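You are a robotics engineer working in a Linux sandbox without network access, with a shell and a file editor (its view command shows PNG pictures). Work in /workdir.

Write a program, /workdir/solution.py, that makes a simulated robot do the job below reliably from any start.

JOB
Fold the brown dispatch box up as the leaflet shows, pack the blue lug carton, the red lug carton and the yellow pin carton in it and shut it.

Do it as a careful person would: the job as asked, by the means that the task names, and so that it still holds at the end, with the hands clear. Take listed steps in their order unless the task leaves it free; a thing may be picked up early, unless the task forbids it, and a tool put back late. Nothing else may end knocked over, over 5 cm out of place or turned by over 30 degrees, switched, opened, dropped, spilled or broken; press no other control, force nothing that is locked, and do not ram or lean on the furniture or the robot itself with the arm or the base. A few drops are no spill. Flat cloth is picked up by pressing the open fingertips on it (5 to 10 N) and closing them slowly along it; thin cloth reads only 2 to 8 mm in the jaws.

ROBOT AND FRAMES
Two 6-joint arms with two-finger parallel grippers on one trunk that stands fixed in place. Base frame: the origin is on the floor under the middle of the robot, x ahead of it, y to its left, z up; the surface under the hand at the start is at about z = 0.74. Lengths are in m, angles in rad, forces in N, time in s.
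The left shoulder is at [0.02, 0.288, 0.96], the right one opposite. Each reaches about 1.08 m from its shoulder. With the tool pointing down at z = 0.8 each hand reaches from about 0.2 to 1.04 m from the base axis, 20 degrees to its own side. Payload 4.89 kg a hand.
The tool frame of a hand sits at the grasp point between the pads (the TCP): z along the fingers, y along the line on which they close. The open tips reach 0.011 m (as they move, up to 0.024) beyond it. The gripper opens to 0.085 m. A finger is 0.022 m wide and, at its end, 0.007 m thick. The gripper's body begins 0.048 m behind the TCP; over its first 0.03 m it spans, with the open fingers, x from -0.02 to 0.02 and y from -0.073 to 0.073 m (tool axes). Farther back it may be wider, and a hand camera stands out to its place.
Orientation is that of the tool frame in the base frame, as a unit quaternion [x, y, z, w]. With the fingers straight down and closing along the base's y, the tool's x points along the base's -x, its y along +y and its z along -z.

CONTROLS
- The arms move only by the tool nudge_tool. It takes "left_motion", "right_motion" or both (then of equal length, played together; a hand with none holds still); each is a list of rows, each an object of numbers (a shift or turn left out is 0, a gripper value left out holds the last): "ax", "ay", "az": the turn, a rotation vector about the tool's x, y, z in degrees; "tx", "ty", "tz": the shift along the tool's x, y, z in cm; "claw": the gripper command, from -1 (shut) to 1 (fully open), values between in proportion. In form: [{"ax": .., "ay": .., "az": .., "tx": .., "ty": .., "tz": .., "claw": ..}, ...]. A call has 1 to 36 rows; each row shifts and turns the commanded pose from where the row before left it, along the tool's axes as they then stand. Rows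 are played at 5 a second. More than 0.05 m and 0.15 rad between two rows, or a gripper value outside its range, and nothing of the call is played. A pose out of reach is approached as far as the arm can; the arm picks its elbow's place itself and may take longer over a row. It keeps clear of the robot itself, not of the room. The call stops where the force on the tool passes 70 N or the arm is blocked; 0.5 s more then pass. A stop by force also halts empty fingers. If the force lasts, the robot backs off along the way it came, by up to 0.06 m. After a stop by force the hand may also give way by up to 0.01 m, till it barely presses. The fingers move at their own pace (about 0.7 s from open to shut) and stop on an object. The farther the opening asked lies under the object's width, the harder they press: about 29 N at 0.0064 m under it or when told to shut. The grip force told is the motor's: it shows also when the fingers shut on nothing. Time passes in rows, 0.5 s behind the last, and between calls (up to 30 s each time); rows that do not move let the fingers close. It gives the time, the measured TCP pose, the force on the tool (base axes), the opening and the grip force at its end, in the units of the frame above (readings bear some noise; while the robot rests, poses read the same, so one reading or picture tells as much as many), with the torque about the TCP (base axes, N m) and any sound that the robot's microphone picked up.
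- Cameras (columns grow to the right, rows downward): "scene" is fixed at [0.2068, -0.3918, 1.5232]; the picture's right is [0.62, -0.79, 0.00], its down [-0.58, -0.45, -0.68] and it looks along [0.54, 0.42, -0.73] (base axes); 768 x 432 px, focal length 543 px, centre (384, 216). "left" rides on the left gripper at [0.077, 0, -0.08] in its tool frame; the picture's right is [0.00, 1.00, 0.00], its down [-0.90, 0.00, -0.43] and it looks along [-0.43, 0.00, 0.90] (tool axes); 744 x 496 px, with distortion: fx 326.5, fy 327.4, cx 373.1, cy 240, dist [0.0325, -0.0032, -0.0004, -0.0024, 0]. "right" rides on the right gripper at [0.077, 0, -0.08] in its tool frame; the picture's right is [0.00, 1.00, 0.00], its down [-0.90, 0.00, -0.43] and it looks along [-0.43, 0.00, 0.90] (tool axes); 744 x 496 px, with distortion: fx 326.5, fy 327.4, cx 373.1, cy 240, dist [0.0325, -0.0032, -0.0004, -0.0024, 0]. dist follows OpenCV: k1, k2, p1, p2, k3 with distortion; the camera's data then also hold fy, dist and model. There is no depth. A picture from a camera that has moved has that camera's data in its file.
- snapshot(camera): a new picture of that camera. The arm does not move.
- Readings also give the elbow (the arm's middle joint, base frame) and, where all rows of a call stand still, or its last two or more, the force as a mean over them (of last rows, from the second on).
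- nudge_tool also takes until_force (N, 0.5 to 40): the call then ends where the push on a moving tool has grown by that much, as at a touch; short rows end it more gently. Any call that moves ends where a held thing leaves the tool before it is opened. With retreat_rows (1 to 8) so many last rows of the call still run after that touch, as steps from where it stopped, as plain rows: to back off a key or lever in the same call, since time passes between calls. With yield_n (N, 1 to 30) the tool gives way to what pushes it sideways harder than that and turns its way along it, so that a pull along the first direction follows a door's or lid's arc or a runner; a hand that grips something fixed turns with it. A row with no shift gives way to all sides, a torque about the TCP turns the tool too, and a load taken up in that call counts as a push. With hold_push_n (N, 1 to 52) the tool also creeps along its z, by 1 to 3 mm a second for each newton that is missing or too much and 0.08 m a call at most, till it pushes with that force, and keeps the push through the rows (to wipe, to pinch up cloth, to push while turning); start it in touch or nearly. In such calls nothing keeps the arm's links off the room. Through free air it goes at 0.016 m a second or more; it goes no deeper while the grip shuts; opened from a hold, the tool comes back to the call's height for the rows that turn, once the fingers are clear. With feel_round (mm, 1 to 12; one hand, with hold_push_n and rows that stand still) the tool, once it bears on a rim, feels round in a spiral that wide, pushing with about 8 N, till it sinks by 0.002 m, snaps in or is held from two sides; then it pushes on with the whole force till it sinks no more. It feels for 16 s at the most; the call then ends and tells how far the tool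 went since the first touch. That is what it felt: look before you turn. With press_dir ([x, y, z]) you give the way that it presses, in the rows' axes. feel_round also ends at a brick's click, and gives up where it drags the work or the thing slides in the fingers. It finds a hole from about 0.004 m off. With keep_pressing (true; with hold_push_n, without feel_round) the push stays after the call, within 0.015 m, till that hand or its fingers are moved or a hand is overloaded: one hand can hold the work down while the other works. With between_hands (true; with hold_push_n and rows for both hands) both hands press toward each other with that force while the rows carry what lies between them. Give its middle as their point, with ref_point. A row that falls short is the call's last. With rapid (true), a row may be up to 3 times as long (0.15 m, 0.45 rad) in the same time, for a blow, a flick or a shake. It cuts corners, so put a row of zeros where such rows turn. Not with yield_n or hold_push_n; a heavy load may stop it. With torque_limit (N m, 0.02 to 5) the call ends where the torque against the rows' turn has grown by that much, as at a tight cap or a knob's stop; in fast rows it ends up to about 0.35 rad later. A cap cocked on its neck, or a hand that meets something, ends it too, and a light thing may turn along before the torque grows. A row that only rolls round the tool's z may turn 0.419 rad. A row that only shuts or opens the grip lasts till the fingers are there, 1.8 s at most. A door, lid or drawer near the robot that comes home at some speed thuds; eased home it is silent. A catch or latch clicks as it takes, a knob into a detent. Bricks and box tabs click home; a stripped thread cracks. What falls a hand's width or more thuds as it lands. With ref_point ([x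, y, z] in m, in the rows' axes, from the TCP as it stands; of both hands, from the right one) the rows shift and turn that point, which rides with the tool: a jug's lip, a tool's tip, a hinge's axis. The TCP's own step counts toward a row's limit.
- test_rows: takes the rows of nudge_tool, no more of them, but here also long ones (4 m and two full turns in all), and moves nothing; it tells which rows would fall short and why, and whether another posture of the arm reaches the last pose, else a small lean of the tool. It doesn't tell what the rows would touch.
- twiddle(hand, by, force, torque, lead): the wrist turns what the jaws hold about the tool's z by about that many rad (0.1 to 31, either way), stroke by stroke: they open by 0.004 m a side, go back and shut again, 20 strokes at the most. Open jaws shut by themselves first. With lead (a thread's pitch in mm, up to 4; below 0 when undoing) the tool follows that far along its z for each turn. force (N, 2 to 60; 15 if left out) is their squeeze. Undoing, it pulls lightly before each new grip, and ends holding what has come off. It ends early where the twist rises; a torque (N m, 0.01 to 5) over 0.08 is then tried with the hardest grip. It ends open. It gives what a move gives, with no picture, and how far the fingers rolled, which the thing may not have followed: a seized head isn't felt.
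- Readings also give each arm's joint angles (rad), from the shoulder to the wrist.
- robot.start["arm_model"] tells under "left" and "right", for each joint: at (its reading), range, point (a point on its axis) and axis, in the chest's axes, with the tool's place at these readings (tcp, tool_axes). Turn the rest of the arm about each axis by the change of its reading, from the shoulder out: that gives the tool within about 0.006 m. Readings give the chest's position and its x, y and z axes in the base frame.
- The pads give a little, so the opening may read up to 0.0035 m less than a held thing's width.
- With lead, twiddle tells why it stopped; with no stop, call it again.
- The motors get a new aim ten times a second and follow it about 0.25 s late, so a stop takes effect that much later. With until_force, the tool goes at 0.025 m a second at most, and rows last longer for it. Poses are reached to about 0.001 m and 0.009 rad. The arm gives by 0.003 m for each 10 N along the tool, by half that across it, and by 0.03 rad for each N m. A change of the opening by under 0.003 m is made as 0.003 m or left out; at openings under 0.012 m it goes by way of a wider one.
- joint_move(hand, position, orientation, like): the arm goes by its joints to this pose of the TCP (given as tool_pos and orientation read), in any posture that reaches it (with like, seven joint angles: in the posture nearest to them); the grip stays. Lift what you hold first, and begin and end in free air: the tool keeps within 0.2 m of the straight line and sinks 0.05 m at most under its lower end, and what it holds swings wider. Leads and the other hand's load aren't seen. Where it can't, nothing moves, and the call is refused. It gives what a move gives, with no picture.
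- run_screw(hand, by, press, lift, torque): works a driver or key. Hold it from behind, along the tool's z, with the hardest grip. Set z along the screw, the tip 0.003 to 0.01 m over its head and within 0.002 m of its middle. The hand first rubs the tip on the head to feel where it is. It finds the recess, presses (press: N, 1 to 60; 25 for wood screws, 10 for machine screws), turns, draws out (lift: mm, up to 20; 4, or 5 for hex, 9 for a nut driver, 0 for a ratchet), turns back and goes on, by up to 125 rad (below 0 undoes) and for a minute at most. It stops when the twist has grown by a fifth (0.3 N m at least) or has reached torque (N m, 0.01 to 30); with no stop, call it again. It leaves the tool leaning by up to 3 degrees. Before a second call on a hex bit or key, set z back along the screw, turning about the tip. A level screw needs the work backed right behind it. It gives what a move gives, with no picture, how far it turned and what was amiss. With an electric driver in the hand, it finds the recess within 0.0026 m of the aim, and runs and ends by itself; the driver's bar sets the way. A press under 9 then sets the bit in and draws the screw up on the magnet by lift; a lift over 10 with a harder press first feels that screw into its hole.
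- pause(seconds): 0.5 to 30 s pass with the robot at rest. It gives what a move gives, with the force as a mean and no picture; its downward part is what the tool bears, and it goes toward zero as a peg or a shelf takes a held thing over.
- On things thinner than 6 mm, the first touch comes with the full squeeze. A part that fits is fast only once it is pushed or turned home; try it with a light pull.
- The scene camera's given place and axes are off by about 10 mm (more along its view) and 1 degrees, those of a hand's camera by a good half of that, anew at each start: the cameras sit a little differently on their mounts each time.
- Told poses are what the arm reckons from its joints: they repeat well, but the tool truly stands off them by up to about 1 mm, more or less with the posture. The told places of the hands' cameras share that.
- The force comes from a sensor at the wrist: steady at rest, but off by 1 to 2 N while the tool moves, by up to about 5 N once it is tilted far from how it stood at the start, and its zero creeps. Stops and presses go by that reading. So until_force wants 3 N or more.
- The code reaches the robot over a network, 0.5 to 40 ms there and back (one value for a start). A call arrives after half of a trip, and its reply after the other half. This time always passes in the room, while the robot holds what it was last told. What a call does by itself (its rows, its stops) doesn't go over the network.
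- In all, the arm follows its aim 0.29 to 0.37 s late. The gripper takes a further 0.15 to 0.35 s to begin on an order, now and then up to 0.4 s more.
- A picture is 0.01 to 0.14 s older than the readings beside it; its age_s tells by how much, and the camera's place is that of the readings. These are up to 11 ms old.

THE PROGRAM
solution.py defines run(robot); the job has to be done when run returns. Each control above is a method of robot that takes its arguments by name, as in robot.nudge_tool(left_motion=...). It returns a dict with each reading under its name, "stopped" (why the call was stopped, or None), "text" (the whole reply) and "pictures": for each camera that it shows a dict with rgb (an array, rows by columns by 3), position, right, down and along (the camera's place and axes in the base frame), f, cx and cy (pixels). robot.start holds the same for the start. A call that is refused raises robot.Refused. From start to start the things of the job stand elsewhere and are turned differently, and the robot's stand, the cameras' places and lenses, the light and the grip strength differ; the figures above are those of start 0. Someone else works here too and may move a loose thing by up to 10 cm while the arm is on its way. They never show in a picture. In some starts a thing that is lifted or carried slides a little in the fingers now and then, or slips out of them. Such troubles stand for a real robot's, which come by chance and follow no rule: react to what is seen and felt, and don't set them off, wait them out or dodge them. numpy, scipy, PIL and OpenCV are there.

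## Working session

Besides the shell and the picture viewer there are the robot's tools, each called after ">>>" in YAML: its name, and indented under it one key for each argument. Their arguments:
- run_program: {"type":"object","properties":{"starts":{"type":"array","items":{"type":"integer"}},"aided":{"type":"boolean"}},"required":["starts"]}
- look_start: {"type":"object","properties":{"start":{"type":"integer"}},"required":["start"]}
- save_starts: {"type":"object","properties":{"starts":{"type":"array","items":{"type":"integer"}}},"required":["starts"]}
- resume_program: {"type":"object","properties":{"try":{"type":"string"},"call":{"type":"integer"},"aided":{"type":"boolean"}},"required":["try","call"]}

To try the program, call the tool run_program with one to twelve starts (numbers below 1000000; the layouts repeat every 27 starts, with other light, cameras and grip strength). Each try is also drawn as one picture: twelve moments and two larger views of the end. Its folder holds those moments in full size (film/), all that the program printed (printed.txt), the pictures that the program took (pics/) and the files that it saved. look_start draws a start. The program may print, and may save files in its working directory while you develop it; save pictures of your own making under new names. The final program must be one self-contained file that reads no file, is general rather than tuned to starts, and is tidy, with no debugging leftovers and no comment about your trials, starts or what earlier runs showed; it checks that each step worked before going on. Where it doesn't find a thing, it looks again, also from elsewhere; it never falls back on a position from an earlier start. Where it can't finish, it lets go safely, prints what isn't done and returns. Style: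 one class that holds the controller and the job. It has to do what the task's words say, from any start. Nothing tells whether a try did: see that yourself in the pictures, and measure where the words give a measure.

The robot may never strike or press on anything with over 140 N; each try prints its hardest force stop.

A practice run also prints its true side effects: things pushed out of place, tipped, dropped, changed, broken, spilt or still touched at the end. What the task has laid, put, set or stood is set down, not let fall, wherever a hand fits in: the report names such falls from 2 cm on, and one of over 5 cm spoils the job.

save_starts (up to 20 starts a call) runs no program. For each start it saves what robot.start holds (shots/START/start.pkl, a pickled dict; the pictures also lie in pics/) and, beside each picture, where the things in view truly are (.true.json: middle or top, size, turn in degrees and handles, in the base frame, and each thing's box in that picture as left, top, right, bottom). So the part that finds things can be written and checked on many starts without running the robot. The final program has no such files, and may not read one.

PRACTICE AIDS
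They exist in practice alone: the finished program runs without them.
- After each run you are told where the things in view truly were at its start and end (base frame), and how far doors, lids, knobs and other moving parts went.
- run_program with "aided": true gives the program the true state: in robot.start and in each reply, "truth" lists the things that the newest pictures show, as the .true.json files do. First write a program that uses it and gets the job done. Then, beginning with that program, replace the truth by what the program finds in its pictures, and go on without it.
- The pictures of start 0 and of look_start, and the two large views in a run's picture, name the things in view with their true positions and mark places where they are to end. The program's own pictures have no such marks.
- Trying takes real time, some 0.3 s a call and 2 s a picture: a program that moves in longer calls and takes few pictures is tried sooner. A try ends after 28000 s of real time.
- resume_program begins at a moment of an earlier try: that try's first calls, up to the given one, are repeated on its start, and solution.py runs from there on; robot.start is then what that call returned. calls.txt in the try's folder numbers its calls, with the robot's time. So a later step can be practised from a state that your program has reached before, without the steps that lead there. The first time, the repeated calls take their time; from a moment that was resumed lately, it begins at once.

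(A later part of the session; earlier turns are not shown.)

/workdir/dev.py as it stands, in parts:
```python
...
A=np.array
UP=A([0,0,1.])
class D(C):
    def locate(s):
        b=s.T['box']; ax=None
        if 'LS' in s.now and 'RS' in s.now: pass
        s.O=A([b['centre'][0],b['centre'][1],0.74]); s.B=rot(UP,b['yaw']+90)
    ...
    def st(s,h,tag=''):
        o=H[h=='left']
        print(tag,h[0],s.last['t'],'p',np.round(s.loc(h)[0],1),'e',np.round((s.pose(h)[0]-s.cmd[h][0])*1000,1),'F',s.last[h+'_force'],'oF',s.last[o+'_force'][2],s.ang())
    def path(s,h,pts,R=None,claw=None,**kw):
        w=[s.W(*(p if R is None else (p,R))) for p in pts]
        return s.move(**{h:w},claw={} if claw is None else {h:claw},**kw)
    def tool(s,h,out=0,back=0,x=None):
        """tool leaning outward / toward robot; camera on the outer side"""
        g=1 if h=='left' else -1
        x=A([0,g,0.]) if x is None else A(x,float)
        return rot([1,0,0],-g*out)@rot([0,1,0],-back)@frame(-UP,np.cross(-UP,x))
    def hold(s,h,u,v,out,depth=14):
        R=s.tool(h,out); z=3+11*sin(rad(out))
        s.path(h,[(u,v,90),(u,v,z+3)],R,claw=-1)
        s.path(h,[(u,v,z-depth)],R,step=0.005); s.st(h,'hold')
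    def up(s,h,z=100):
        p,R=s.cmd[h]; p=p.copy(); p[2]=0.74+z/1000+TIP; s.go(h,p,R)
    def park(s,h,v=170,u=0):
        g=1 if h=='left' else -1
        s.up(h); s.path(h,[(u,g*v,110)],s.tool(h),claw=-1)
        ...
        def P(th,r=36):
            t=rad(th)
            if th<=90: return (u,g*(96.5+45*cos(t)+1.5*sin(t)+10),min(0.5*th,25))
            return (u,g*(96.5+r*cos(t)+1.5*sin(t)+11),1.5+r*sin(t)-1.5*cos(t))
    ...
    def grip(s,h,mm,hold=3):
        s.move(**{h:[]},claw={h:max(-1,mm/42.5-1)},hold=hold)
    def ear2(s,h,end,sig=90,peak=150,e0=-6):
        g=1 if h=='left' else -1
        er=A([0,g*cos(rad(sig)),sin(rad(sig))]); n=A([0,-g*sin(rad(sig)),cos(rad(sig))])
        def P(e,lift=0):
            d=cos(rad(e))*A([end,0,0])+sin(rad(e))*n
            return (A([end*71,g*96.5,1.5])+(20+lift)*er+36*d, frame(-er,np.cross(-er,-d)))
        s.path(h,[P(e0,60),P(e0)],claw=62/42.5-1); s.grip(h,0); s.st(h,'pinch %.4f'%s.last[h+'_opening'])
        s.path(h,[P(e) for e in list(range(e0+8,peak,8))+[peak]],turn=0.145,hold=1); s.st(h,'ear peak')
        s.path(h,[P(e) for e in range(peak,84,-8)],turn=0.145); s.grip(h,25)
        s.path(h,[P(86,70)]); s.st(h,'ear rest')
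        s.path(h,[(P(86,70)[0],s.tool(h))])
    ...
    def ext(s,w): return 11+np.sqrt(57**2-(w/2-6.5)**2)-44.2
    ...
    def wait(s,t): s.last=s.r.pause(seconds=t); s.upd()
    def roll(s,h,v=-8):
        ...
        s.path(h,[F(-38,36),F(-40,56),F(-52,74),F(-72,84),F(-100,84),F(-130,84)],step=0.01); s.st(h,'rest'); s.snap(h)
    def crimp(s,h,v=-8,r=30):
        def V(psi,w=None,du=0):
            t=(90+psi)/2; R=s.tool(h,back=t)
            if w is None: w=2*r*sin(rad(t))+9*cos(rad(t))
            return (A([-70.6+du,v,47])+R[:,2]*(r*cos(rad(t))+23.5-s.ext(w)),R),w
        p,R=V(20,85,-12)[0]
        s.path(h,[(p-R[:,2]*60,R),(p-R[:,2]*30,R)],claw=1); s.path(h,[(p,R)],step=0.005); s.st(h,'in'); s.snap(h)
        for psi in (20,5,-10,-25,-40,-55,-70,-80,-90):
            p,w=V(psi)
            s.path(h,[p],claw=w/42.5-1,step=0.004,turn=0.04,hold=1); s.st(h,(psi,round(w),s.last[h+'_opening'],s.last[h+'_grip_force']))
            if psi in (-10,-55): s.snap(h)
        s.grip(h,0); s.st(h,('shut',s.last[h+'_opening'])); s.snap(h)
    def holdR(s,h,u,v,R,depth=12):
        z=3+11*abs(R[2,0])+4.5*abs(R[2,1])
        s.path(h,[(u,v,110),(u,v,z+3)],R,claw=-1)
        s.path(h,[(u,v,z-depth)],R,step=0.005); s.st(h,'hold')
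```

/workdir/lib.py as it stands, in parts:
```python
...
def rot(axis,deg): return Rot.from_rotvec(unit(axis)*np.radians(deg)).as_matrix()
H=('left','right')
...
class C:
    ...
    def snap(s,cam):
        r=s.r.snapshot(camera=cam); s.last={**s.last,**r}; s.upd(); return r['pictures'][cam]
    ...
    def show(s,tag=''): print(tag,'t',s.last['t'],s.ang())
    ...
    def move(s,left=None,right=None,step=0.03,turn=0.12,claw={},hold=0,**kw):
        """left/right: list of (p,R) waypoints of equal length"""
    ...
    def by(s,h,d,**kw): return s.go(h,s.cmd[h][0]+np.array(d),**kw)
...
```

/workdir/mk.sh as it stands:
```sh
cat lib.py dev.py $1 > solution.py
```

```bash
cd /workdir; ./lg | sed 's/.BE=78//g'; ./pv 3 0.6 -6;  grep -n snapshot runs/019_start3/calls.txt | tail -6
```

```text
/workdir/runs/019_start3
hold l 195.0 p [13.7 28.4  6.4] e [-1.3  0.3 11.3] F [-9.3, 1.0, 27.2] oF 0.3  LFE=78 LS=89  RFE=78 RS=90 
up r 203.7 p [-84.5 -22.2  80.6] e [-0.6 -0.3  0.8] F [-2.0, -0.1, 0.3] oF 26.9 FW=85 IW=6  LFE=89 LS=84  RFE=89 RS=84 WT=7 
(-72, 81) r 204.9 p [-73.4 -22.1  81.2] e [-1.3 -0.2  0.2] F [-3.5, 0.7, 0.6] oF 26.2 FW=91 IW=8  LFE=91 LS=84  RFE=91 RS=84 WT=9 
(-62, 79) r 206.1 p [-63.7 -22.2  79.8] e [-1.6 -0.3  0.8] F [-4.4, -0.5, 0.6] oF 26.3 FW=92 IW=12  LFE=101 LS=83  RFE=102 RS=84 WT=15 
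(-52, 74) r 207.4 p [-54.  -22.2  75.2] e [-1.9 -0.3  1.2] F [-4.1, 0.2, 2.0] oF 26.4 FW=92 IW=12  LFE=104 LS=83  RFE=104 RS=83 WT=28 
(-44, 66) r 208.6 p [-45.4 -21.8  67.5] e [-1.3  0.1  1.5] F [-4.3, 0.3, 3.8] oF 26.0 FW=92 IW=12  LFE=105 LS=83  RFE=106 RS=83 WT=44 
(-39, 56) r 209.8 p [-39.8 -22.   58.2] e [-0.7 -0.1  2.2] F [-2.6, 0.6, 4.3] oF 26.0 FW=92 IW=12  LFE=105 LS=83  RFE=106 RS=83 WT=61 
(-36, 46) r 211.1 p [-37.1 -22.3  51.6] e [-1.1 -0.3  5.6] F [-5.4, -0.2, 11.7] oF 25.5 FW=92 IW=29  LFE=105 LS=83  RFE=105 RS=83 WT=58 
(-37, 38) r 212.1 p [-37.2 -22.   48.6] e [-0.2 -0.  10.6] F [-5.6, -2.0, 21.2] oF 25.2 FW=92 IW=40  LFE=104 LS=84  RFE=104 RS=84 WT=54 
(-40, 30) r 213.1 p [-39.  -22.   44.6] e [ 0.9 -0.1 14.6] F [-5.3, -3.6, 29.9] oF 24.6 FW=92 IW=62  LFE=102 LS=84  RFE=102 RS=84 WT=42 
dwelt r 221.7 p [-39.5 -22.1  32.9] e [ 0.5 -0.2  2.9] F [1.1, -0.5, 5.4] oF 25.8 FW=90 IW=62  LFE=94 LS=87  RFE=94 RS=87 WT=66 
rest r 225.5 p [-130.5  -22.6   84.9] e [-0.5 -0.7  0.9] F [0.8, -0.2, 0.3] oF 25.8 FW=52 IW=34  LFE=85 LS=87  RFE=85 RS=87 WT=37 
in r 229.8 p [-59.7 -22.1  31.7] e [-1.4 -0.2  1.8] F [0.1, 1.7, 2.2] oF 25.7 FW=52 IW=34  LFE=85 LS=87  RFE=85 RS=87 WT=37 
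(20, 54, 0.0583, 13.3) r 231.9 p [-57.  -24.   31.7] e [-3.1 -2.  -2.9] F [-7.2, -2.7, -3.0] oF 24.9 FW=53 IW=44  LFE=85 LS=86  RFE=85 RS=86 WT=40 
(5, 50, 0.0533, 10.5) r 234.2 p [-55.6 -23.9  27.7] e [-1.8 -1.7 -3.5] F [-3.7, -2.5, -1.9] oF 23.8 FW=51 IW=48  LFE=83 LS=85  RFE=83 RS=85 WT=46 
(-10, 45, 0.0484, 8.9) r 236.4 p [-56.3 -23.7  24. ] e [-1.6 -1.5 -3.6] F [-2.1, -0.1, -1.4] oF 24.4 FW=50 IW=56  LFE=82 LS=84  RFE=83 RS=84 WT=47 
(-25, 40, 0.0464, 20.5) r 238.7 p [-55.9 -23.1  22.5] e [ 0.4 -1.  -2.1] F [2.7, -1.1, -2.7] oF 25.3 FW=56 IW=75  LFE=83 LS=84  RFE=84 RS=84 WT=32 
(-40, 34, 0.0432, 33.2) r 240.9 p [-57.8 -22.7  20.1] e [ 0.9 -0.7 -1.8] F [3.1, -1.8, -2.7] oF 26.8 FW=59 IW=101  LFE=84 LS=84  RFE=84 RS=84 WT=11 
(-55, 27, 0.0428, 30.4) r 242.5 p [-59.9 -22.6  17.8] e [ 1.9 -0.5 -1.8] F [6.8, 0.2, -2.7] oF 27.7 BW=1 FW=61 IW=106  LFE=86 LS=86  RFE=86 RS=86 WT=11 
(-70, 19, 0.0425, 30.3) r 244.2 p [-62.3 -22.6  17. ] e [ 2.9 -0.5 -1.2] F [10.1, 2.4, -3.2] oF 28.5 BW=2 FW=62 IW=108  LFE=88 LS=90  RFE=88 RS=90 WT=14 
(-80, 14, 0.0432, 31.8) r 245.6 p [-64.5 -22.   18.4] e [2.7 0.1 0.8] F [7.5, -0.2, 0.7] oF 28.7 BW=2 FW=63 IW=107  LFE=90 LS=90  RFE=90 RS=90 WT=15 
(-90, 9, 0.0436, 33.0) r 247.1 p [-66.1 -21.7  17.2] e [ 3.7  0.4 -0.1] F [9.2, 0.8, 0.4] oF 27.7 BW=1 FW=65 IW=105  LFE=99 LS=91  RFE=99 RS=91 WT=17 
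('shut', 0.0436) r 248.3 p [-66.3 -21.7  16.9] e [ 3.6  0.4 -0.4] F [9.0, 1.1, -0.9] oF 27.6 BW=1 FW=66 IW=104  LFE=99 LS=91  RFE=100 RS=91 WT=18 
99:99 213.2 s snapshot
102:102 225.6 s snapshot
105:105 229.9 s snapshot
109:109 236.4 s snapshot
113:113 242.6 s snapshot
118:118 248.3 s snapshot
```

View /workdir/v/a.png

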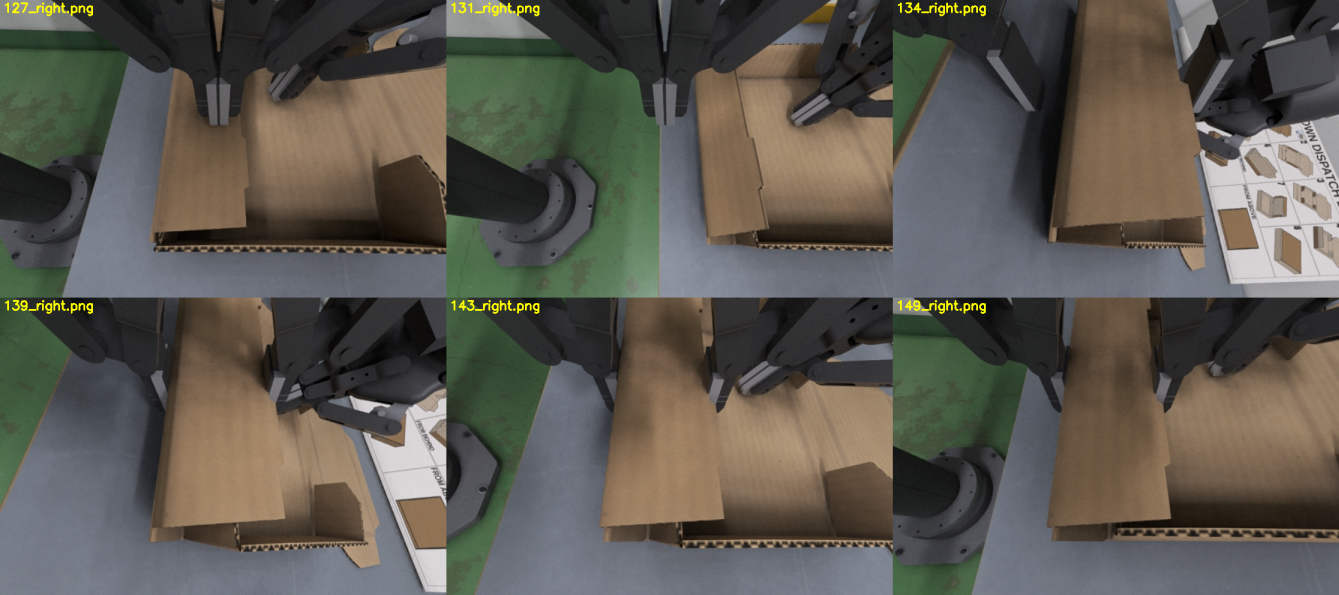

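```bash
cd /workdir; python3 - <<'E'
s=open('dev.py').read()
s=s.replace("turn=0.145,hold=1); s.st(h,'ear peak')","turn=0.145,hold=1); s.wait(16); s.st(h,'ear peak')")
s=s.replace("def ear2(s,h,end,sig=90,peak=150,e0=-6)","def ear2(s,h,end,sig=91,peak=153,e0=-6)").replace("(20+lift)*er+36*d","(20+lift)*er+39*d")
s=s.replace("range(peak,84,-8)","range(peak,88,-8)").replace("P(86,70)","P(90,70)")
a=s.index("    def crimp(s"); b=s.index("    def holdR")
s=s[:a]+'''    def N(s,h,u,z,w,tilt,v):
        R=s.tool(h,back=tilt); y=R[:,1]*np.sign(R[0,1])
        return (A([u,v,z])+y*w/2+R[:,2]*(23.5-s.ext(w)),R)
    def crimp(s,h,v=-8):
        N=lambda u,z,w,t:s.N(h,u,z,w,t,v)
        s.path(h,[N(-150,60,85,45),N(-125,24,85,45)],claw=1)
        s.path(h,[N(-96,22,85,45),N(-85,26,85,50),N(-75,28,85,55)],step=0.005); s.st(h,'in'); s.snap(h)
        for z,w,t in ((28,72,55),(28,60,53),(27,52,45),(25,47,32),(22,43,20),(18,36,10),(15,28,4),(14,20,0),(14,14,0),(14,8,0)):
            s.path(h,[N(-75,z,w,t)],claw=w/42.5-1,step=0.003,turn=0.05,hold=1); s.st(h,(w,t,s.last[h+'_opening'],s.last[h+'_grip_force']))
            if w in (52,36,20): s.snap(h)
        s.grip(h,0); s.st(h,('shut',s.last[h+'_opening'])); s.snap(h)
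'''+s[b:]
open('dev.py','w').write(s)
E
cat > e9.py <<'E'
def run(robot):
    c=D(robot); c.snap('left'); c.locate()
    c.hold('right',0,-50,30,8)
    c.ear2('left',-1); c.ear2('left',1); c.park('left'); c.park('right'); c.snap('right')
    c.hold('left',0,50,30,8)
    c.ear2('right',-1); c.ear2('right',1); c.park('right'); c.park('left'); c.snap('right'); c.snap('left'); c.show(); c.locate()
    c.holdR('left',15,28,c.tool('left',out=5,back=-20,x=[cos(rad(25)),sin(rad(25)),0]))
    c.roll('right',v=-22)
    c.crimp('right',v=-22)
E
sh mk.sh e9.py
```

```text
(no output)
```

>>> resume_program:
  try: "017_start3"
  call: 41
  aided: true

```text
start 3: the program ran to its end; ended at 314 s after 82 calls; force stops 0; side effects: dispatch is still touched; dispatch front is still touched; dispatch inner is still touched; picture: runs/020_start3/film.png
truly, at the start (base frame, m): brown dispatch box middle [0.712, -0.073, 0.741], turned -90.0 degrees; blue lug carton middle [0.682, -0.273, 0.752], turned 37.0 degrees; brown dispatch box inside top [0.713, -0.073, 0.743], turned -90.0 degrees; red lug carton middle [0.811, -0.304, 0.752], turned 52.0 degrees; yellow pin carton middle [0.78, 0.176, 0.752], turned -3.0 degrees; brown dispatch box right front ear middle [0.613, -0.193, 0.741], turned to -0.0 degrees (shut 90.0, open 0.0); brown dispatch box right side middle [0.713, -0.193, 0.741], turned to 0.0 degrees (shut 90.0, open 0.0); brown dispatch box left front ear middle [0.612, 0.045, 0.741], turned to -0.0 degrees (shut 90.0, open 0.0); brown dispatch box right back ear middle [0.809, -0.192, 0.741], turned to 0.0 degrees (shut 90.0, open 0.0); brown dispatch box left side middle [0.711, 0.046, 0.741], turned to 0.0 degrees (shut 90.0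, open 0.0); brown dispatch box front wall middle [0.615, -0.074, 0.741], turned to -0.0 degrees (shut 90.0, open 0.0); brown dispatch box wall top middle [0.589, -0.074, 0.741], turned to -0.0 degrees (shut 90.0, open 0.0); brown dispatch box inner wall middle [0.564, -0.075, 0.741], turned to -0.0 degrees (shut 90.0, open 0.0); brown dispatch box left back ear middle [0.807, 0.046, 0.741], turned to 0.0 degrees (shut 90.0, open 0.0); brown dispatch box right lid wing middle [0.904, -0.181, 0.741], turned to 0.0 degrees (shut 90.0, open 0.0); brown dispatch box back wall middle [0.808, -0.073, 0.741], turned to -0.0 degrees (shut 90.0, open 0.0)
truly, at the end (base frame, m): brown dispatch box middle [0.682, -0.072, 0.742], turned -90.0 degrees; brown dispatch box inside top [0.683, -0.072, 0.743], turned -90.0 degrees; yellow pin carton middle [0.78, 0.176, 0.752], turned -3.0 degrees; brown dispatch box wall top middle [0.61, -0.072, 0.787], turned to 83.4 degrees (shut 90.0, open 0.0); brown dispatch box inner wall middle [0.619, -0.072, 0.766], turned to 81.6 degrees (shut 90.0, open 0.0); brown dispatch box front wall middle [0.607, -0.072, 0.764], turned to 88.5 degrees (shut 90.0, open 0.0); brown dispatch box right front ear middle [0.611, -0.139, 0.764], turned to 89.5 degrees (shut 90.0, open 0.0); brown dispatch box left back ear middle [0.753, -0.001, 0.764], turned to 89.1 degrees (shut 90.0, open 0.0); brown dispatch box left side middle [0.681, 0.025, 0.764], turned to 90.8 degrees (shut 90.0, open 0.0); brown dispatch box back wall middle [0.778, -0.071, 0.741], turned to 0.1 degrees (shut 90.0, open 0.0); brown dispatch box left front ear middle [0.611, -0.004, 0.764], turned to 89.5 degrees (shut 90.0, open 0.0); brown dispatch box right side middle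 [0.682, -0.168, 0.764], turned to 90.9 degrees (shut 90.0, open 0.0); brown dispatch box right back ear middle [0.753, -0.142, 0.764], turned to 89.9 degrees (shut 90.0, open 0.0); brown dispatch box lid middle [0.87, -0.071, 0.741], turned to -0.0 degrees (shut 90.0, open 0.0); brown dispatch box left lid wing middle [0.872, 0.038, 0.742], turned to 0.0 degrees (shut 90.0, open 0.0); brown dispatch box right lid wing middle [0.873, -0.18, 0.742], turned to 0.0 degrees (shut 90.0, open 0.0)
truly, parts that move: brown dispatch box right front ear turns from 90 (shut) to 0 (open) degrees: -0 at the start, -36.9 to 152.3 on the way, 89.5 at the end; brown dispatch box right side turns from 90 (shut) to 0 (open) degrees: 0 at the start, 0 to 93.4 on the way, 90.9 at the end; brown dispatch box left front ear turns from 90 (shut) to 0 (open) degrees: -0 at the start, -32.9 to 152.8 on the way, 89.5 at the end; brown dispatch box right back ear turns from 90 (shut) to 0 (open) degrees: 0 at the start, -37 to 154 on the way, 89.9 at the end; brown dispatch box left side turns from 90 (shut) to 0 (open) degrees: 0 at the start, 0 to 91 on the way, 90.8 at the end; brown dispatch box front wall turns from 90 (shut) to 0 (open) degrees: -0 at the start, -0 to 90.8 on the way, 88.5 at the end; brown dispatch box wall top turns from 90 (shut) to 0 (open) degrees: -0 at the start, -0 to 98.6 on the way, 83.4 at the end; brown dispatch box inner wall turns from 90 (shut) to 0 (open) degrees: -0 at the start, -0 to 81.6 on the way, 81.6 at the end
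```

```bash
cd /workdir; ./lg "^(pinch|hold|ear peak)" | sed 's/.BE=[0-9]*//g'; ./pv 3 0.6 -6;  grep -n snapshot runs/020_start3/calls.txt | tail -9
```

```text
/workdir/runs/020_start3
ear rest l 136.8 p [-71.2  57.   90.3] e [-0.1  1.1 -0.5] F [-0.4, -0.3, -0.9] oF 17.7 -33 LFE=89 LS=90 -37 RFE=-37 RS=93 
ear rest l 170.8 p [71.1 57.6 89.6] e [ 0.2  1.8 -1.2] F [0.0, -0.3, -0.8] oF 17.2  LFE=89 LS=90 -37 RFE=-37 RS=93 
ear rest r 214.7 p [-71.5 -56.2  91. ] e [-0.5 -0.3  0.2] F [0.6, -0.1, 0.0] oF 16.1  LFE=89 LS=90 -37 RFE=88 RS=90 
ear rest r 248.4 p [ 70.9 -57.8  90.6] e [-0.2 -1.9 -0.2] F [-0.6, -0.4, 0.1] oF 14.9  LFE=89 LS=90  RFE=88 RS=91 
 t 254.8  LFE=89 LS=90  RFE=88 RS=91 
up r 268.2 p [-84.2 -24.   80.3] e [-0.4 -1.9  0.5] F [-2.7, -1.4, 0.4] oF 26.4 FW=86 IW=6  LFE=89 LS=90  RFE=89 RS=91 WT=7 
(-72, 81) r 269.4 p [-72.9 -23.4  80.5] e [-0.9 -1.3 -0.5] F [-2.9, 0.1, 0.0] oF 26.3 FW=91 IW=8  LFE=90 LS=90  RFE=90 RS=91 WT=10 
(-62, 79) r 270.7 p [-63.1 -23.3  79.1] e [-1.1 -1.3  0.1] F [-5.2, -0.2, 0.6] oF 26.1 FW=91 IW=12  LFE=94 LS=90  RFE=94 RS=91 WT=18 
(-52, 74) r 271.9 p [-53.2 -23.6  74.4] e [-1.2 -1.5  0.4] F [-4.4, -0.6, 1.8] oF 25.6 FW=91 IW=13  LFE=95 LS=90  RFE=95 RS=90 WT=31 
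(-44, 66) r 273.1 p [-44.8 -23.5  66.9] e [-0.8 -1.5  0.9] F [-3.6, 1.5, 2.9] oF 25.9 FW=91 IW=12  LFE=96 LS=90  RFE=96 RS=90 WT=47 
(-39, 56) r 274.4 p [-39.6 -23.6  57.5] e [-0.7 -1.6  1.5] F [-2.5, -0.1, 3.7] oF 25.9 FW=91 IW=12  LFE=96 LS=90  RFE=96 RS=90 WT=64 
(-36, 46) r 275.6 p [-36.1 -23.7  48.6] e [-0.2 -1.7  2.6] F [-2.7, 0.1, 4.2] oF 25.8 FW=91 IW=11  LFE=96 LS=90  RFE=96 RS=90 WT=79 
(-37, 38) r 276.6 p [-36.4 -23.8  41.3] e [ 0.5 -1.8  3.3] F [0.2, 0.2, 6.2] oF 25.4 FW=91 IW=11  LFE=96 LS=90  RFE=95 RS=90 WT=92 
(-40, 30) r 277.7 p [-38.2 -23.6  34.2] e [ 1.7 -1.6  4.2] F [1.6, 0.2, 7.8] oF 25.4 FW=91 IW=18  LFE=94 LS=91  RFE=94 RS=91 WT=98 
dwelt r 286.2 p [-38.7 -23.8  34. ] e [ 1.2 -1.8  4. ] F [0.9, 0.2, 6.9] oF 25.5 FW=91 IW=20  LFE=91 LS=91  RFE=91 RS=91 WT=99 
rest r 290.1 p [-130.1  -23.4   84. ] e [-0.2 -1.4  0. ] F [0.4, -0.1, -0.2] oF 25.5 FW=52 IW=8  LFE=91 LS=91  RFE=91 RS=91 WT=58 
in r 295.2 p [-42.  -23.8  55.9] e [-1.6 -1.8  0.3] F [-2.1, 0.9, -0.5] oF 25.2 FW=81 IW=8  LFE=90 LS=91  RFE=91 RS=91 WT=58 
(72, 55, 0.0727, 1.0) r 296.6 p [-48.5 -24.   53.3] e [-0.6 -1.9  0.5] F [-0.9, 1.7, 0.5] oF 25.3 FW=83 IW=8  LFE=90 LS=91  RFE=91 RS=91 WT=58 
(60, 53, 0.0608, 1.2) r 297.9 p [-54.  -24.   48.7] e [-0.8 -1.9 -0.3] F [0.4, 1.8, 0.3] oF 25.4 FW=82 IW=8  LFE=90 LS=91  RFE=91 RS=91 WT=58 
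(52, 45, 0.052, 0.8) r 299.3 p [-54.4 -23.7  43.3] e [ 0.  -1.6  0.1] F [-0.5, 2.2, 0.7] oF 25.3 FW=84 IW=8  LFE=90 LS=91  RFE=91 RS=91 WT=64 
(47, 32, 0.0464, 0.5) r 301.2 p [-53.6 -24.   36.6] e [ 0.2 -2.   1.1] F [0.7, 2.0, 2.1] oF 25.1 FW=87 IW=10  LFE=90 LS=91  RFE=91 RS=91 WT=78 
(43, 20, 0.0445, 0.5) r 303.6 p [-53.9 -24.1  28.5] e [ 0.2 -2.   0.8] F [0.5, 0.0, 2.5] oF 25.1 FW=90 IW=12  LFE=90 LS=91  RFE=91 RS=91 WT=92 
  >> ['stopped in row 5 (right hand): the held thing left the tool; the commanded pose is now the measured one']
(36, 10, 0.0353, 3.9) r 305.8 p [-56.4 -23.7  24.3] e [0. 0. 0.] F [1.3, -0.9, 3.4] oF 4.5 FW=88 IW=26  LFE=90 LS=91  RFE=90 RS=91 WT=98 
  >> ['stopped in row 4 (right hand): the held thing left the tool; the commanded pose is now the measured one']
(28, 4, 0.0275, 2.9) r 307.7 p [-59.9 -22.2  17.2] e [0. 0. 0.] F [1.5, -0.3, 2.5] oF 1.4 FW=88 IW=48  LFE=90 LS=91  RFE=90 RS=91 WT=98 
  >> ['stopped in row 3 (right hand): the held thing left the tool; the commanded pose is now the measured one']
(20, 0, 0.022, 4.1) r 310.2 p [-64.9 -21.8  15.3] e [0. 0. 0.] F [-0.6, -0.5, 0.0] oF 0.7 FW=89 IW=60  LFE=90 LS=91  RFE=90 RS=91 WT=97 
(14, 0, 0.0196, 21.9) r 311.5 p [-67.2 -22.3  15.4] e [ 0.5 -0.2  1.1] F [2.3, -0.8, 2.6] oF 0.7 FW=88 IW=72  LFE=90 LS=91  RFE=90 RS=91 WT=90 
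(8, 0, 0.018, 34.2) r 312.8 p [-69.3 -22.3  15.5] e [ 1.3 -0.2  1.3] F [2.5, 0.2, 2.5] oF 0.6 FW=88 IW=80  LFE=90 LS=91  RFE=90 RS=91 WT=84 
('shut', 0.018) r 314.0 p [-69.5 -22.3  15.6] e [ 1.1 -0.2  1.4] F [1.9, -0.4, 2.4] oF 0.7 FW=88 IW=82  LFE=90 LS=91  RFE=90 RS=91 WT=83 
88:88 254.8 s snapshot
89:89 254.9 s snapshot
102:102 277.7 s snapshot
105:105 290.1 s snapshot
108:108 295.2 s snapshot
112:112 299.4 s snapshot
116:116 305.9 s snapshot
119:119 310.3 s snapshot
123:123 314.0 s snapshot
```

View /workdir/v/a.png

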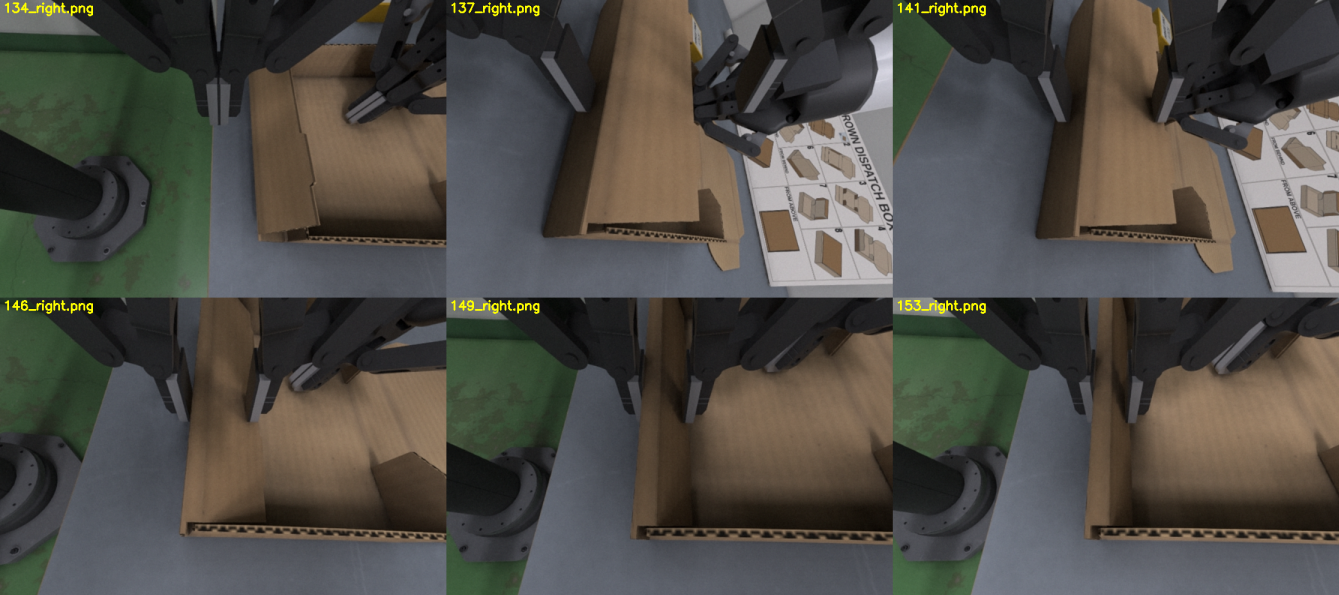

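```bash
cd /workdir; cat > e9.py <<'E'
def run(robot):
    c=D(robot); c.snap('right'); c.locate(); h='right'; v=-22
    o=lambda t:c.st(h,(t,c.last[h+'_opening'],c.last[h+'_grip_force']))
    c.by('left',[0,0,0.002]); c.move(left=[],hold=10,hold_push_n=25,keep_pressing=True); c.st('left','press')
    c.grip(h,26); o('open')
    c.path(h,[c.N(h,-75.5,7,24,0,v)],step=0.004); o('low')
    c.path(h,[c.N(h,-75.5,7,16,0,v)],step=0.004,claw=-1,hold=4); o('squeeze')
    for z in (8.5,10,11.5,13):
        c.path(h,[c.N(h,-75.5,z,13,0,v)],step=0.004); o(z)
    c.snap(h)
    for z in (9,6,4):
        c.path(h,[c.N(h,-75.5,z,10,0,v)],step=0.004); o(z)
    c.grip(h,30); o('open'); c.up(h); c.grip(h,0)
    c.path(h,[(-70,v,60),(-70,v,52)],c.tool(h)); 
    for z in (48,45,42,39): c.path(h,[(-70,v,z)],c.tool(h)); o(z)
    c.up(h); c.park('left'); c.park('right'); o('end'); c.snap(h)
E
sh mk.sh e9.py
```

```text
(no output)
```

>>> resume_program:
  try: "020_start3"
  call: 123
  aided: true

```text
start 3: the program ran to its end; ended at 346 s after 28 calls; force stops 0; side effects: none; picture: runs/021_start3/film.png
truly, at the start (base frame, m): brown dispatch box middle [0.712, -0.073, 0.741], turned -90.0 degrees; blue lug carton middle [0.682, -0.273, 0.752], turned 37.0 degrees; brown dispatch box inside top [0.713, -0.073, 0.743], turned -90.0 degrees; red lug carton middle [0.811, -0.304, 0.752], turned 52.0 degrees; yellow pin carton middle [0.78, 0.176, 0.752], turned -3.0 degrees; brown dispatch box right front ear middle [0.613, -0.193, 0.741], turned to -0.0 degrees (shut 90.0, open 0.0); brown dispatch box right side middle [0.713, -0.193, 0.741], turned to 0.0 degrees (shut 90.0, open 0.0); brown dispatch box left front ear middle [0.612, 0.045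, 0.741], turned to -0.0 degrees (shut 90.0, open 0.0); brown dispatch box right back ear middle [0.809, -0.192, 0.741], turned to 0.0 degrees (shut 90.0, open 0.0); brown dispatch box left side middle [0.711, 0.046, 0.741], turned to 0.0 degrees (shut 90.0, open 0.0); brown dispatch box front wall middle [0.615, -0.074, 0.741], turned to -0.0 degrees (shut 90.0, open 0.0); brown dispatch box wall top middle [0.589, -0.074, 0.741], turned to -0.0 degrees (shut 90.0, open 0.0); brown dispatch box inner wall middle [0.564, -0.075, 0.741], turned to -0.0 degrees (shut 90.0, open 0.0); brown dispatch box left back ear middle [0.807, 0.046, 0.741], turned to 0.0 degrees (shut 90.0, open 0.0); brown dispatch box right lid wing middle [0.904, -0.181, 0.741], turned to 0.0 degrees (shut 90.0, open 0.0); brown dispatch box back wall middle [0.808, -0.073, 0.741], turned to -0.0 degrees (shut 90.0, open 0.0)
truly, at the end (base frame, m): brown dispatch box middle [0.681, -0.072, 0.742], turned -90.0 degrees; blue lug carton middle [0.682, -0.273, 0.752], turned 37.0 degrees; brown dispatch box inside top [0.682, -0.072, 0.743], turned -90.0 degrees; red lug carton middle [0.811, -0.304, 0.752], turned 52.0 degrees; yellow pin carton middle [0.78, 0.176, 0.752], turned -3.0 degrees; brown dispatch box left side middle [0.681, 0.024, 0.764], turned to 90.8 degrees (shut 90.0, open 0.0); brown dispatch box right side middle [0.681, -0.169, 0.764], turned to 90.9 degrees (shut 90.0, open 0.0); brown dispatch box left front ear middle [0.61, -0.005, 0.764], turned to 89.6 degrees (shut 90.0, open 0.0); brown dispatch box left back ear middle [0.752, -0.002, 0.764], turned to 89.1 degrees (shut 90.0, open 0.0); brown dispatch box right back ear middle [0.751, -0.143, 0.764], turned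 to 89.9 degrees (shut 90.0, open 0.0); brown dispatch box wall top middle [0.61, -0.072, 0.787], turned to 87.8 degrees (shut 90.0, open 0.0); brown dispatch box inner wall middle [0.613, -0.072, 0.765], turned to 91.3 degrees (shut 90.0, open 0.0); brown dispatch box front wall middle [0.606, -0.072, 0.764], turned to 89.4 degrees (shut 90.0, open 0.0); brown dispatch box back wall middle [0.777, -0.072, 0.742], turned to 0.0 degrees (shut 90.0, open 0.0); brown dispatch box left lid wing middle [0.872, 0.037, 0.742], turned to 0.0 degrees (shut 90.0, open 0.0); brown dispatch box right lid wing middle [0.872, -0.181, 0.742], turned to 0.0 degrees (shut 90.0, open 0.0)
truly, parts that move: brown dispatch box right front ear turns from 90 (shut) to 0 (open) degrees: -0 at the start, -36.9 to 152.3 on the way, 89.6 at the end; brown dispatch box right side turns from 90 (shut) to 0 (open) degrees: 0 at the start, 0 to 93.4 on the way, 90.9 at the end; brown dispatch box left front ear turns from 90 (shut) to 0 (open) degrees: -0 at the start, -32.9 to 152.8 on the way, 89.6 at the end; brown dispatch box right back ear turns from 90 (shut) to 0 (open) degrees: 0 at the start, -37 to 154 on the way, 89.9 at the end; brown dispatch box left side turns from 90 (shut) to 0 (open) degrees: 0 at the start, 0 to 91 on the way, 90.8 at the end; brown dispatch box front wall turns from 90 (shut) to 0 (open) degrees: -0 at the start, -0 to 90.8 on the way, 89.4 at the end; brown dispatch box wall top turns from 90 (shut) to 0 (open) degrees: -0 at the start, -0 to 98.6 on the way, 87.8 at the end; brown dispatch box inner wall turns from 90 (shut) to 0 (open) degrees: -0 at the start, -0 to 110.1 on the way, 91.3 at the end
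```

```bash
cd /workdir; ./lg | sed 's/ .[BF]E=[0-9]*//g'; ./pv 3 0.6 -3;  tail -1 runs/021_start3/calls.txt
```

```text
/workdir/runs/021_start3
press l 317.5 p [18.6 29.1  6. ] e [-1.2 -0.2 -2.9] F [5.2, 4.2, 24.0] oF 2.1 FW=88 IW=85 LS=91 RS=91 WT=81 
('open', 0.0265, 1.0) r 319.2 p [-68.3 -21.1  15.1] e [-0.8  0.  -0.7] F [1.3, -0.5, 2.3] oF 24.3 FW=88 IW=77 LS=91 RS=91 WT=82 
('low', 0.0265, 0.9) r 320.4 p [-65.5 -22.2   6.4] e [-1.7 -0.4 -0.6] F [1.8, -0.4, 2.3] oF 24.1 FW=88 IW=75 LS=91 RS=91 WT=85 
('squeeze', 0.0092, 36.7) r 322.2 p [-71.5 -22.    7.2] e [-3.6 -0.1 -0.1] F [-5.8, -1.8, 5.0] oF 23.5 FW=90 IW=110 LS=91 RS=91 WT=70 
(8.5, 0.0092, 36.6) r 323.1 p [-71.5 -22.    7.2] e [-2.2 -0.1 -1.6] F [-2.3, 0.2, 0.9] oF 23.8 FW=90 IW=110 LS=91 RS=91 WT=70 
(10, 0.0092, 36.7) r 323.9 p [-71.5 -22.1   7.2] e [-2.2 -0.2 -3.1] F [-2.2, 1.0, -4.4] oF 24.6 FW=90 IW=110 LS=91 RS=91 WT=70 
(11.5, 0.0092, 36.9) r 324.7 p [-71.5 -22.3   7.7] e [-2.1 -0.4 -4.1] F [-2.3, 0.5, -6.4] oF 25.1 FW=90 IW=110 LS=91 RS=91 WT=70 
(13, 0.0092, 36.7) r 325.6 p [-71.5 -22.4   9. ] e [-2.1 -0.5 -4.3] F [-1.2, -2.9, -8.1] oF 25.8 BW=1 FW=90 IW=110 LS=91 RS=91 WT=70 
(9, 0.0092, 37.3) r 326.6 p [-71.5 -22.5   7.2] e [-0.7 -0.6 -2.1] F [-1.8, -0.6, -4.9] oF 24.0 FW=90 IW=110 LS=91 RS=91 WT=70 
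(6, 0.0092, 36.6) r 327.5 p [-71.6 -22.4   7.2] e [-0.8 -0.5  0.9] F [-2.2, -1.8, 2.2] oF 24.0 FW=90 IW=110 LS=91 RS=91 WT=70 
(4, 0.0092, 36.5) r 328.3 p [-71.6 -22.4   7.2] e [-0.8 -0.5  2.9] F [-3.9, -2.6, 7.0] oF 23.6 FW=90 IW=110 LS=91 RS=91 WT=70 
('open', 0.0301, 0.1) r 329.9 p [-71.9 -22.3   3. ] e [-1.1 -0.4 -1.3] F [0.0, -0.3, 1.5] oF 24.4 FW=90 IW=103 LS=91 RS=91 WT=76 
  >> ['heard: click, click']
(48, 0.0, 29.1) r 335.1 p [-71.2 -22.2  48.6] e [-0.8 -0.2  0.6] F [-0.7, -0.7, 4.6] oF 24.1 FW=90 IW=98 LS=91 RS=91 WT=81 
(45, 0.0, 26.9) r 335.9 p [-70.3 -22.2  48.5] e [ 0.1 -0.2  3.5] F [-1.3, -2.4, 11.2] oF 23.8 FW=90 IW=98 LS=91 RS=91 WT=81 
(42, 0.0, 26.8) r 336.7 p [-70.1 -22.2  48. ] e [ 0.3 -0.2  6. ] F [-3.5, -2.9, 17.3] oF 23.4 FW=91 IW=94 LS=91 RS=91 WT=84 
(39, 0.0, 27.3) r 337.6 p [-69.8 -22.1  47.8] e [ 0.5 -0.1  8.8] F [-2.7, -2.1, 22.0] oF 23.3 FW=91 IW=92 LS=91 RS=91 WT=88 
('end', 0.0, 28.7) r 345.7 p [   0.5 -170.5  106.8] e [ 0.9 -0.5 -3.2] F [-0.1, 0.2, 0.3] oF -0.7 FW=89 IW=91 LS=91 RS=91 WT=88 
151 345.7 s snapshot
```

View /workdir/v/a.png

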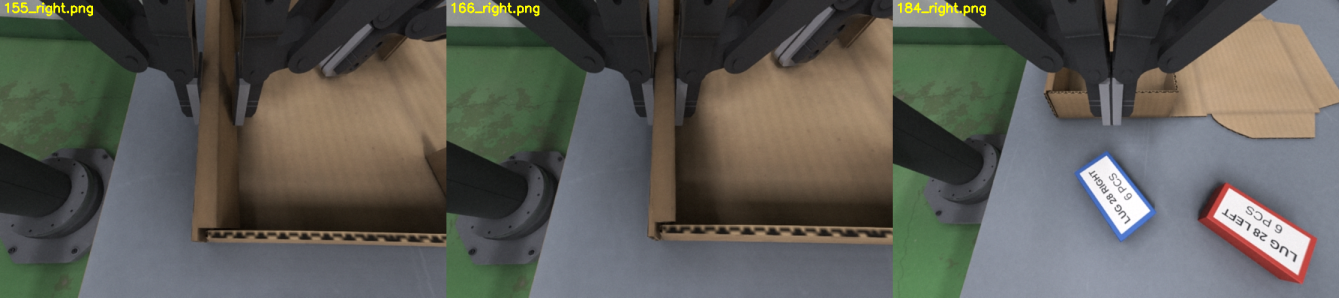

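```bash
cd /workdir; cat >> dev.py <<'E'
    def flat(s,h,c,d,L,peak,dwell,pre=9,R=None):
        """fold a panel lying on the table: hinge point c (u,v), outward direction d, length L"""
        c=A([*c,0.]); d=A([*d,0.]); R=s.tool(h,x=d) if R is None else R
        Q=lambda a,z:c+a*d+z*UP
        arc=lambda th,pre,dz=-1:Q(11+(L-pre)*cos(rad(th)),(L-pre)*sin(rad(th))+dz)
        s.path(h,[Q(L+17,90),Q(L+17,10)],R,claw=-1)
        yield
        s.path(h,[arc(0,-5),arc(0,pre)],R,step=0.004); s.st(h,'pre')
        s.path(h,[arc(a,pre,0) for a in (15,30,45)],R); s.st(h,'45')
        s.path(h,[arc(45,-10),arc(20,-10,-5),arc(0,-5,1)],R); s.st(h,'free')
        def P(th,r=L-9):
            t=rad(th)
            if th<=90: return Q(L*cos(t)+1.5*sin(t)+10,min(0.45*th,L-18))
            return Q(r*cos(t)+1.5*sin(t)+11,1.5+r*sin(t)-1.5*cos(t))
        s.path(h,[P(a) for a in list(range(10,peak,10))+[peak]],R,step=0.008,hold=2); s.st(h,'peak'); s.wait(dwell); s.st(h,'dwelt')
        s.path(h,[P(a)+4*d+2*UP for a in (130,110,90,70)]+[Q(L-5,30),Q(L-5,90)],R,step=0.012); s.st(h,'rest')
    def drag(s,h,dx,dy=0,yaw=0):
        R=s.tool(h); P=lambda z:((-70.6,0,z),R)
        s.path(h,[P(100),P(22)],claw=34/42.5-1); s.grip(h,0); s.st(h,'pinch %.4f'%s.last[h+'_opening'])
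        s.O=s.O+A([dx,dy,0])/1000; s.B=s.B@rot(UP,yaw)
        s.path(h,[P(22)],step=0.01); s.grip(h,34); s.path(h,[P(100)]); s.st(h,'moved')
E
cat > e9.py <<'E'
def run(robot):
    c=D(robot); c.snap('right'); c.locate()
    c.drag('right',-78); c.park('right',u=150); c.park('left',u=150); c.snap('left'); c.locate()
    for h,g in (('left',1),('right',-1)):
        o=H[h=='left']
        f=c.flat(h,(200,g*91),(0,g),38,152,12); next(f); c.hold(o,190,-g*40,18,17); next(f,0)
        c.park(o,u=150); c.park(h,u=150); c.snap(h); c.locate()
    c.snap('right'); c.show()
    h='right'
    f=c.flat(h,(255.5,-35),(1,0),38,155,12,R=c.tool(h,x=[-1,0,0])); next(f); c.hold('left',160,45,30,17); next(f,0)
    c.park('left',u=100); c.park(h,u=100); c.snap(h); c.snap('scene'); c.show()
E
sh mk.sh e9.py
```

```text
(no output)
```

>>> resume_program:
  try: "021_start3"
  call: 151
  aided: true

```text
start 3: the program ran to its end; ended at 478 s after 55 calls; force stops 0; side effects: none; picture: runs/022_start3/film.png
truly, at the start (base frame, m): brown dispatch box middle [0.712, -0.073, 0.741], turned -90.0 degrees; blue lug carton middle [0.682, -0.273, 0.752], turned 37.0 degrees; brown dispatch box inside top [0.713, -0.073, 0.743], turned -90.0 degrees; red lug carton middle [0.811, -0.304, 0.752], turned 52.0 degrees; yellow pin carton middle [0.78, 0.176, 0.752], turned -3.0 degrees; brown dispatch box right front ear middle [0.613, -0.193, 0.741], turned to -0.0 degrees (shut 90.0, open 0.0); brown dispatch box right side middle [0.713, -0.193, 0.741], turned to 0.0 degrees (shut 90.0, open 0.0); brown dispatch box left front ear middle [0.612, 0.045, 0.741], turned to -0.0 degrees (shut 90.0, open 0.0); brown dispatch box right back ear middle [0.809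, -0.192, 0.741], turned to 0.0 degrees (shut 90.0, open 0.0); brown dispatch box left side middle [0.711, 0.046, 0.741], turned to 0.0 degrees (shut 90.0, open 0.0); brown dispatch box front wall middle [0.615, -0.074, 0.741], turned to -0.0 degrees (shut 90.0, open 0.0); brown dispatch box wall top middle [0.589, -0.074, 0.741], turned to -0.0 degrees (shut 90.0, open 0.0); brown dispatch box inner wall middle [0.564, -0.075, 0.741], turned to -0.0 degrees (shut 90.0, open 0.0); brown dispatch box left back ear middle [0.807, 0.046, 0.741], turned to 0.0 degrees (shut 90.0, open 0.0); brown dispatch box right lid wing middle [0.904, -0.181, 0.741], turned to 0.0 degrees (shut 90.0, open 0.0); brown dispatch box back wall middle [0.808, -0.073, 0.741], turned to -0.0 degrees (shut 90.0, open 0.0)
truly, at the end (base frame, m): brown dispatch box middle [0.602, -0.07, 0.742], turned -91.0 degrees; blue lug carton middle [0.682, -0.273, 0.752], turned 37.0 degrees; brown dispatch box inside top [0.604, -0.07, 0.743], turned -91.0 degrees; red lug carton middle [0.811, -0.304, 0.752], turned 52.0 degrees; yellow pin carton middle [0.78, 0.176, 0.752], turned -3.0 degrees; brown dispatch box left back ear middle [0.675, -0.001, 0.764], turned to 89.1 degrees (shut 90.0, open 0.0); brown dispatch box right back ear middle [0.671, -0.142, 0.764], turned to 89.9 degrees (shut 90.0, open 0.0); brown dispatch box right lid wing middle [0.791, -0.167, 0.759], turned to 88.8 degrees (shut 90.0, open 0.0); brown dispatch box left side middle [0.604, 0.026, 0.764], turned to 90.8 degrees (shut 90.0, open 0.0); brown dispatch box left lid wing middle [0.795, 0.018, 0.759], turned to 88.9 degrees (shut 90.0, open 0.0); brown dispatch box right side middle [0.6, -0.166, 0.764], turned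 to 90.8 degrees (shut 90.0, open 0.0); brown dispatch box back wall middle [0.699, -0.072, 0.742], turned to -0.1 degrees (shut 90.0, open 0.0); brown dispatch box lid middle [0.79, -0.074, 0.742], turned to 0.1 degrees (shut 90.0, open 0.0); brown dispatch box wall top middle [0.531, -0.068, 0.787], turned to 86.8 degrees (shut 90.0, open 0.0); brown dispatch box inner wall middle [0.535, -0.068, 0.765], turned to 92.3 degrees (shut 90.0, open 0.0); brown dispatch box front wall middle [0.528, -0.068, 0.764], turned to 89.4 degrees (shut 90.0, open 0.0)
truly, parts that move: brown dispatch box right front ear turns from 90 (shut) to 0 (open) degrees: -0 at the start, -0 to 90.1 on the way, 89.6 at the end; brown dispatch box right side turns from 90 (shut) to 0 (open) degrees: 0 at the start, 0 to 90.9 on the way, 90.8 at the end; brown dispatch box left front ear turns from 90 (shut) to 0 (open) degrees: -0 at the start, -0 to 90.1 on the way, 89.6 at the end; brown dispatch box right back ear turns from 90 (shut) to 0 (open) degrees: 0 at the start, 0 to 89.9 on the way, 89.9 at the end; brown dispatch box left side turns from 90 (shut) to 0 (open) degrees: 0 at the start, 0 to 90.8 on the way, 90.8 at the end; brown dispatch box front wall turns from 90 (shut) to 0 (open) degrees: -0 at the start, -0 to 90.6 on the way, 89.4 at the end; brown dispatch box wall top turns from 90 (shut) to 0 (open) degrees: -0 at the start, -0 to 87.8 on the way, 86.8 at the end; brown dispatch box inner wall turns from 90 (shut) to 0 (open) degrees: -0 at the start, -0 to 110.1 on the way, 92.3 at the end
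```

```bash
cd /workdir; ./lg | sed 's/ .[BF]E=[0-9]*//g;s/ [LR]S=[0-9]*//g;s/ \(FW\|IW\|WT\)=[0-9]*//g'; ./pv 3 0.6 -3;  grep snapshot runs/022_start3/calls.txt | tail -6
```

```text
/workdir/runs/022_start3
pinch 0.0095 r 350.9 p [-71.    0.1  22.7] e [-0.4  0.   0.7] F [0.4, 0.8, 0.5] oF -0.6 
moved r 356.0 p [-71.2  -0.3 100.6] e [-0.6 -0.5  0.6] F [0.4, -0.4, 0.1] oF -0.5 
hold r 367.7 p [189.9 -40.    5.5] e [-0.1 -0.  16.1] F [-9.2, -1.6, 30.8] oF -0.2 
pre l 369.7 p [198.8 140.    0.2] e [-1.1  8.5  1.2] F [-3.5, 20.5, 1.2] oF 30.7 
45 l 371.0 p [199.7 130.3  25. ] e [-0.3  7.3  4.5] F [-3.2, 18.1, 7.3] oF 29.9 LW=42 
free l 373.1 p [199.3 145.9   1. ] e [-0.7  0.8  0. ] F [-0.7, 0.4, -0.5] oF 31.3 LW=16 
peak l 377.5 p [199.9  78.3  17.9] e [-0.2  1.1  1.5] F [0.5, 4.5, 1.3] oF 30.8 LW=148 
dwelt l 390.0 p [199.8  78.1  17.8] e [-0.3  0.9  1.4] F [0.4, 3.5, 1.1] oF 30.5 LW=149 
rest l 393.2 p [199.3 124.4  90. ] e [-0.7  0.3  0. ] F [-0.3, 0.9, -1.1] oF 30.3 LW=89 
hold l 404.6 p [189.2  41.    5.6] e [-1.   0.8 16.3] F [-8.8, 3.4, 31.3] oF 0.5 LW=89 
pre r 406.6 p [ 199.7 -140.6    0.4] e [-0.3 -9.2  1.4] F [-2.6, -23.5, 3.0] oF 31.6 LW=89 
45 r 407.8 p [ 199.8 -129.8   26.7] e [-0.1 -7.   6.2] F [-3.9, -18.8, 12.4] oF 31.0 LW=89 RW=45 
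free r 409.9 p [ 200.4 -144.6    1.2] e [0.4 0.3 0.2] F [0.9, 0.5, 0.7] oF 31.9 LW=89 RW=18 
peak r 414.4 p [200.8 -78.2  18.5] e [ 0.8 -1.1  2.1] F [-1.6, -3.9, 2.1] oF 31.3 LW=89 RW=148 
dwelt r 426.9 p [200.9 -77.9  18.4] e [ 0.9 -0.9  2. ] F [-1.2, -3.1, 1.8] oF 31.4 LW=89 RW=149 
rest r 430.1 p [ 200.5 -123.6   90.7] e [0.5 0.3 0.7] F [0.0, -0.2, -0.1] oF 31.2 LW=89 RW=89 
 t 436.1 LW=89 RW=89 
hold l 443.9 p [159.2  45.5   7.8] e [-0.8  0.6 16.2] F [-9.8, 3.1, 32.5] oF 0.8 LW=89 RW=89 
pre r 445.9 p [302.4 -35.9   3.6] e [ 6.1 -0.9  4.6] F [21.5, -0.8, 1.1] oF 33.7 FLAP=2 LW=89 RW=89 
45 r 448.0 p [287.9 -34.3  21.4] e [0.8 0.7 0.9] F [0.8, -0.3, 0.4] oF 33.5 FLAP=1 LW=89 RW=89 
free r 449.2 p [309.5 -34.8   1.9] e [-0.1  0.2  0.9] F [1.2, -0.8, 0.6] oF 33.0 FLAP=1 LW=89 RW=89 
peak r 453.7 p [241.5 -34.   15.8] e [0.5 1.  0.7] F [0.3, 0.4, 0.5] oF 33.3 FLAP=1 LW=89 RW=89 
dwelt r 466.2 p [241.5 -34.   15.8] e [0.5 1.  0.7] F [0.3, -0.1, 0.6] oF 33.1 FLAP=1 LW=89 RW=89 
rest r 469.4 p [288.4 -34.7  90.6] e [-0.2  0.3  0.6] F [0.1, -0.4, 0.2] oF 32.6 FLAP=1 LW=89 RW=89 
 t 477.6 LW=89 RW=89 
162 362.4 s snapshot
176 399.3 s snapshot
190 436.1 s snapshot
191 436.2 s snapshot
205 477.6 s snapshot
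206 477.7 s snapshot
```

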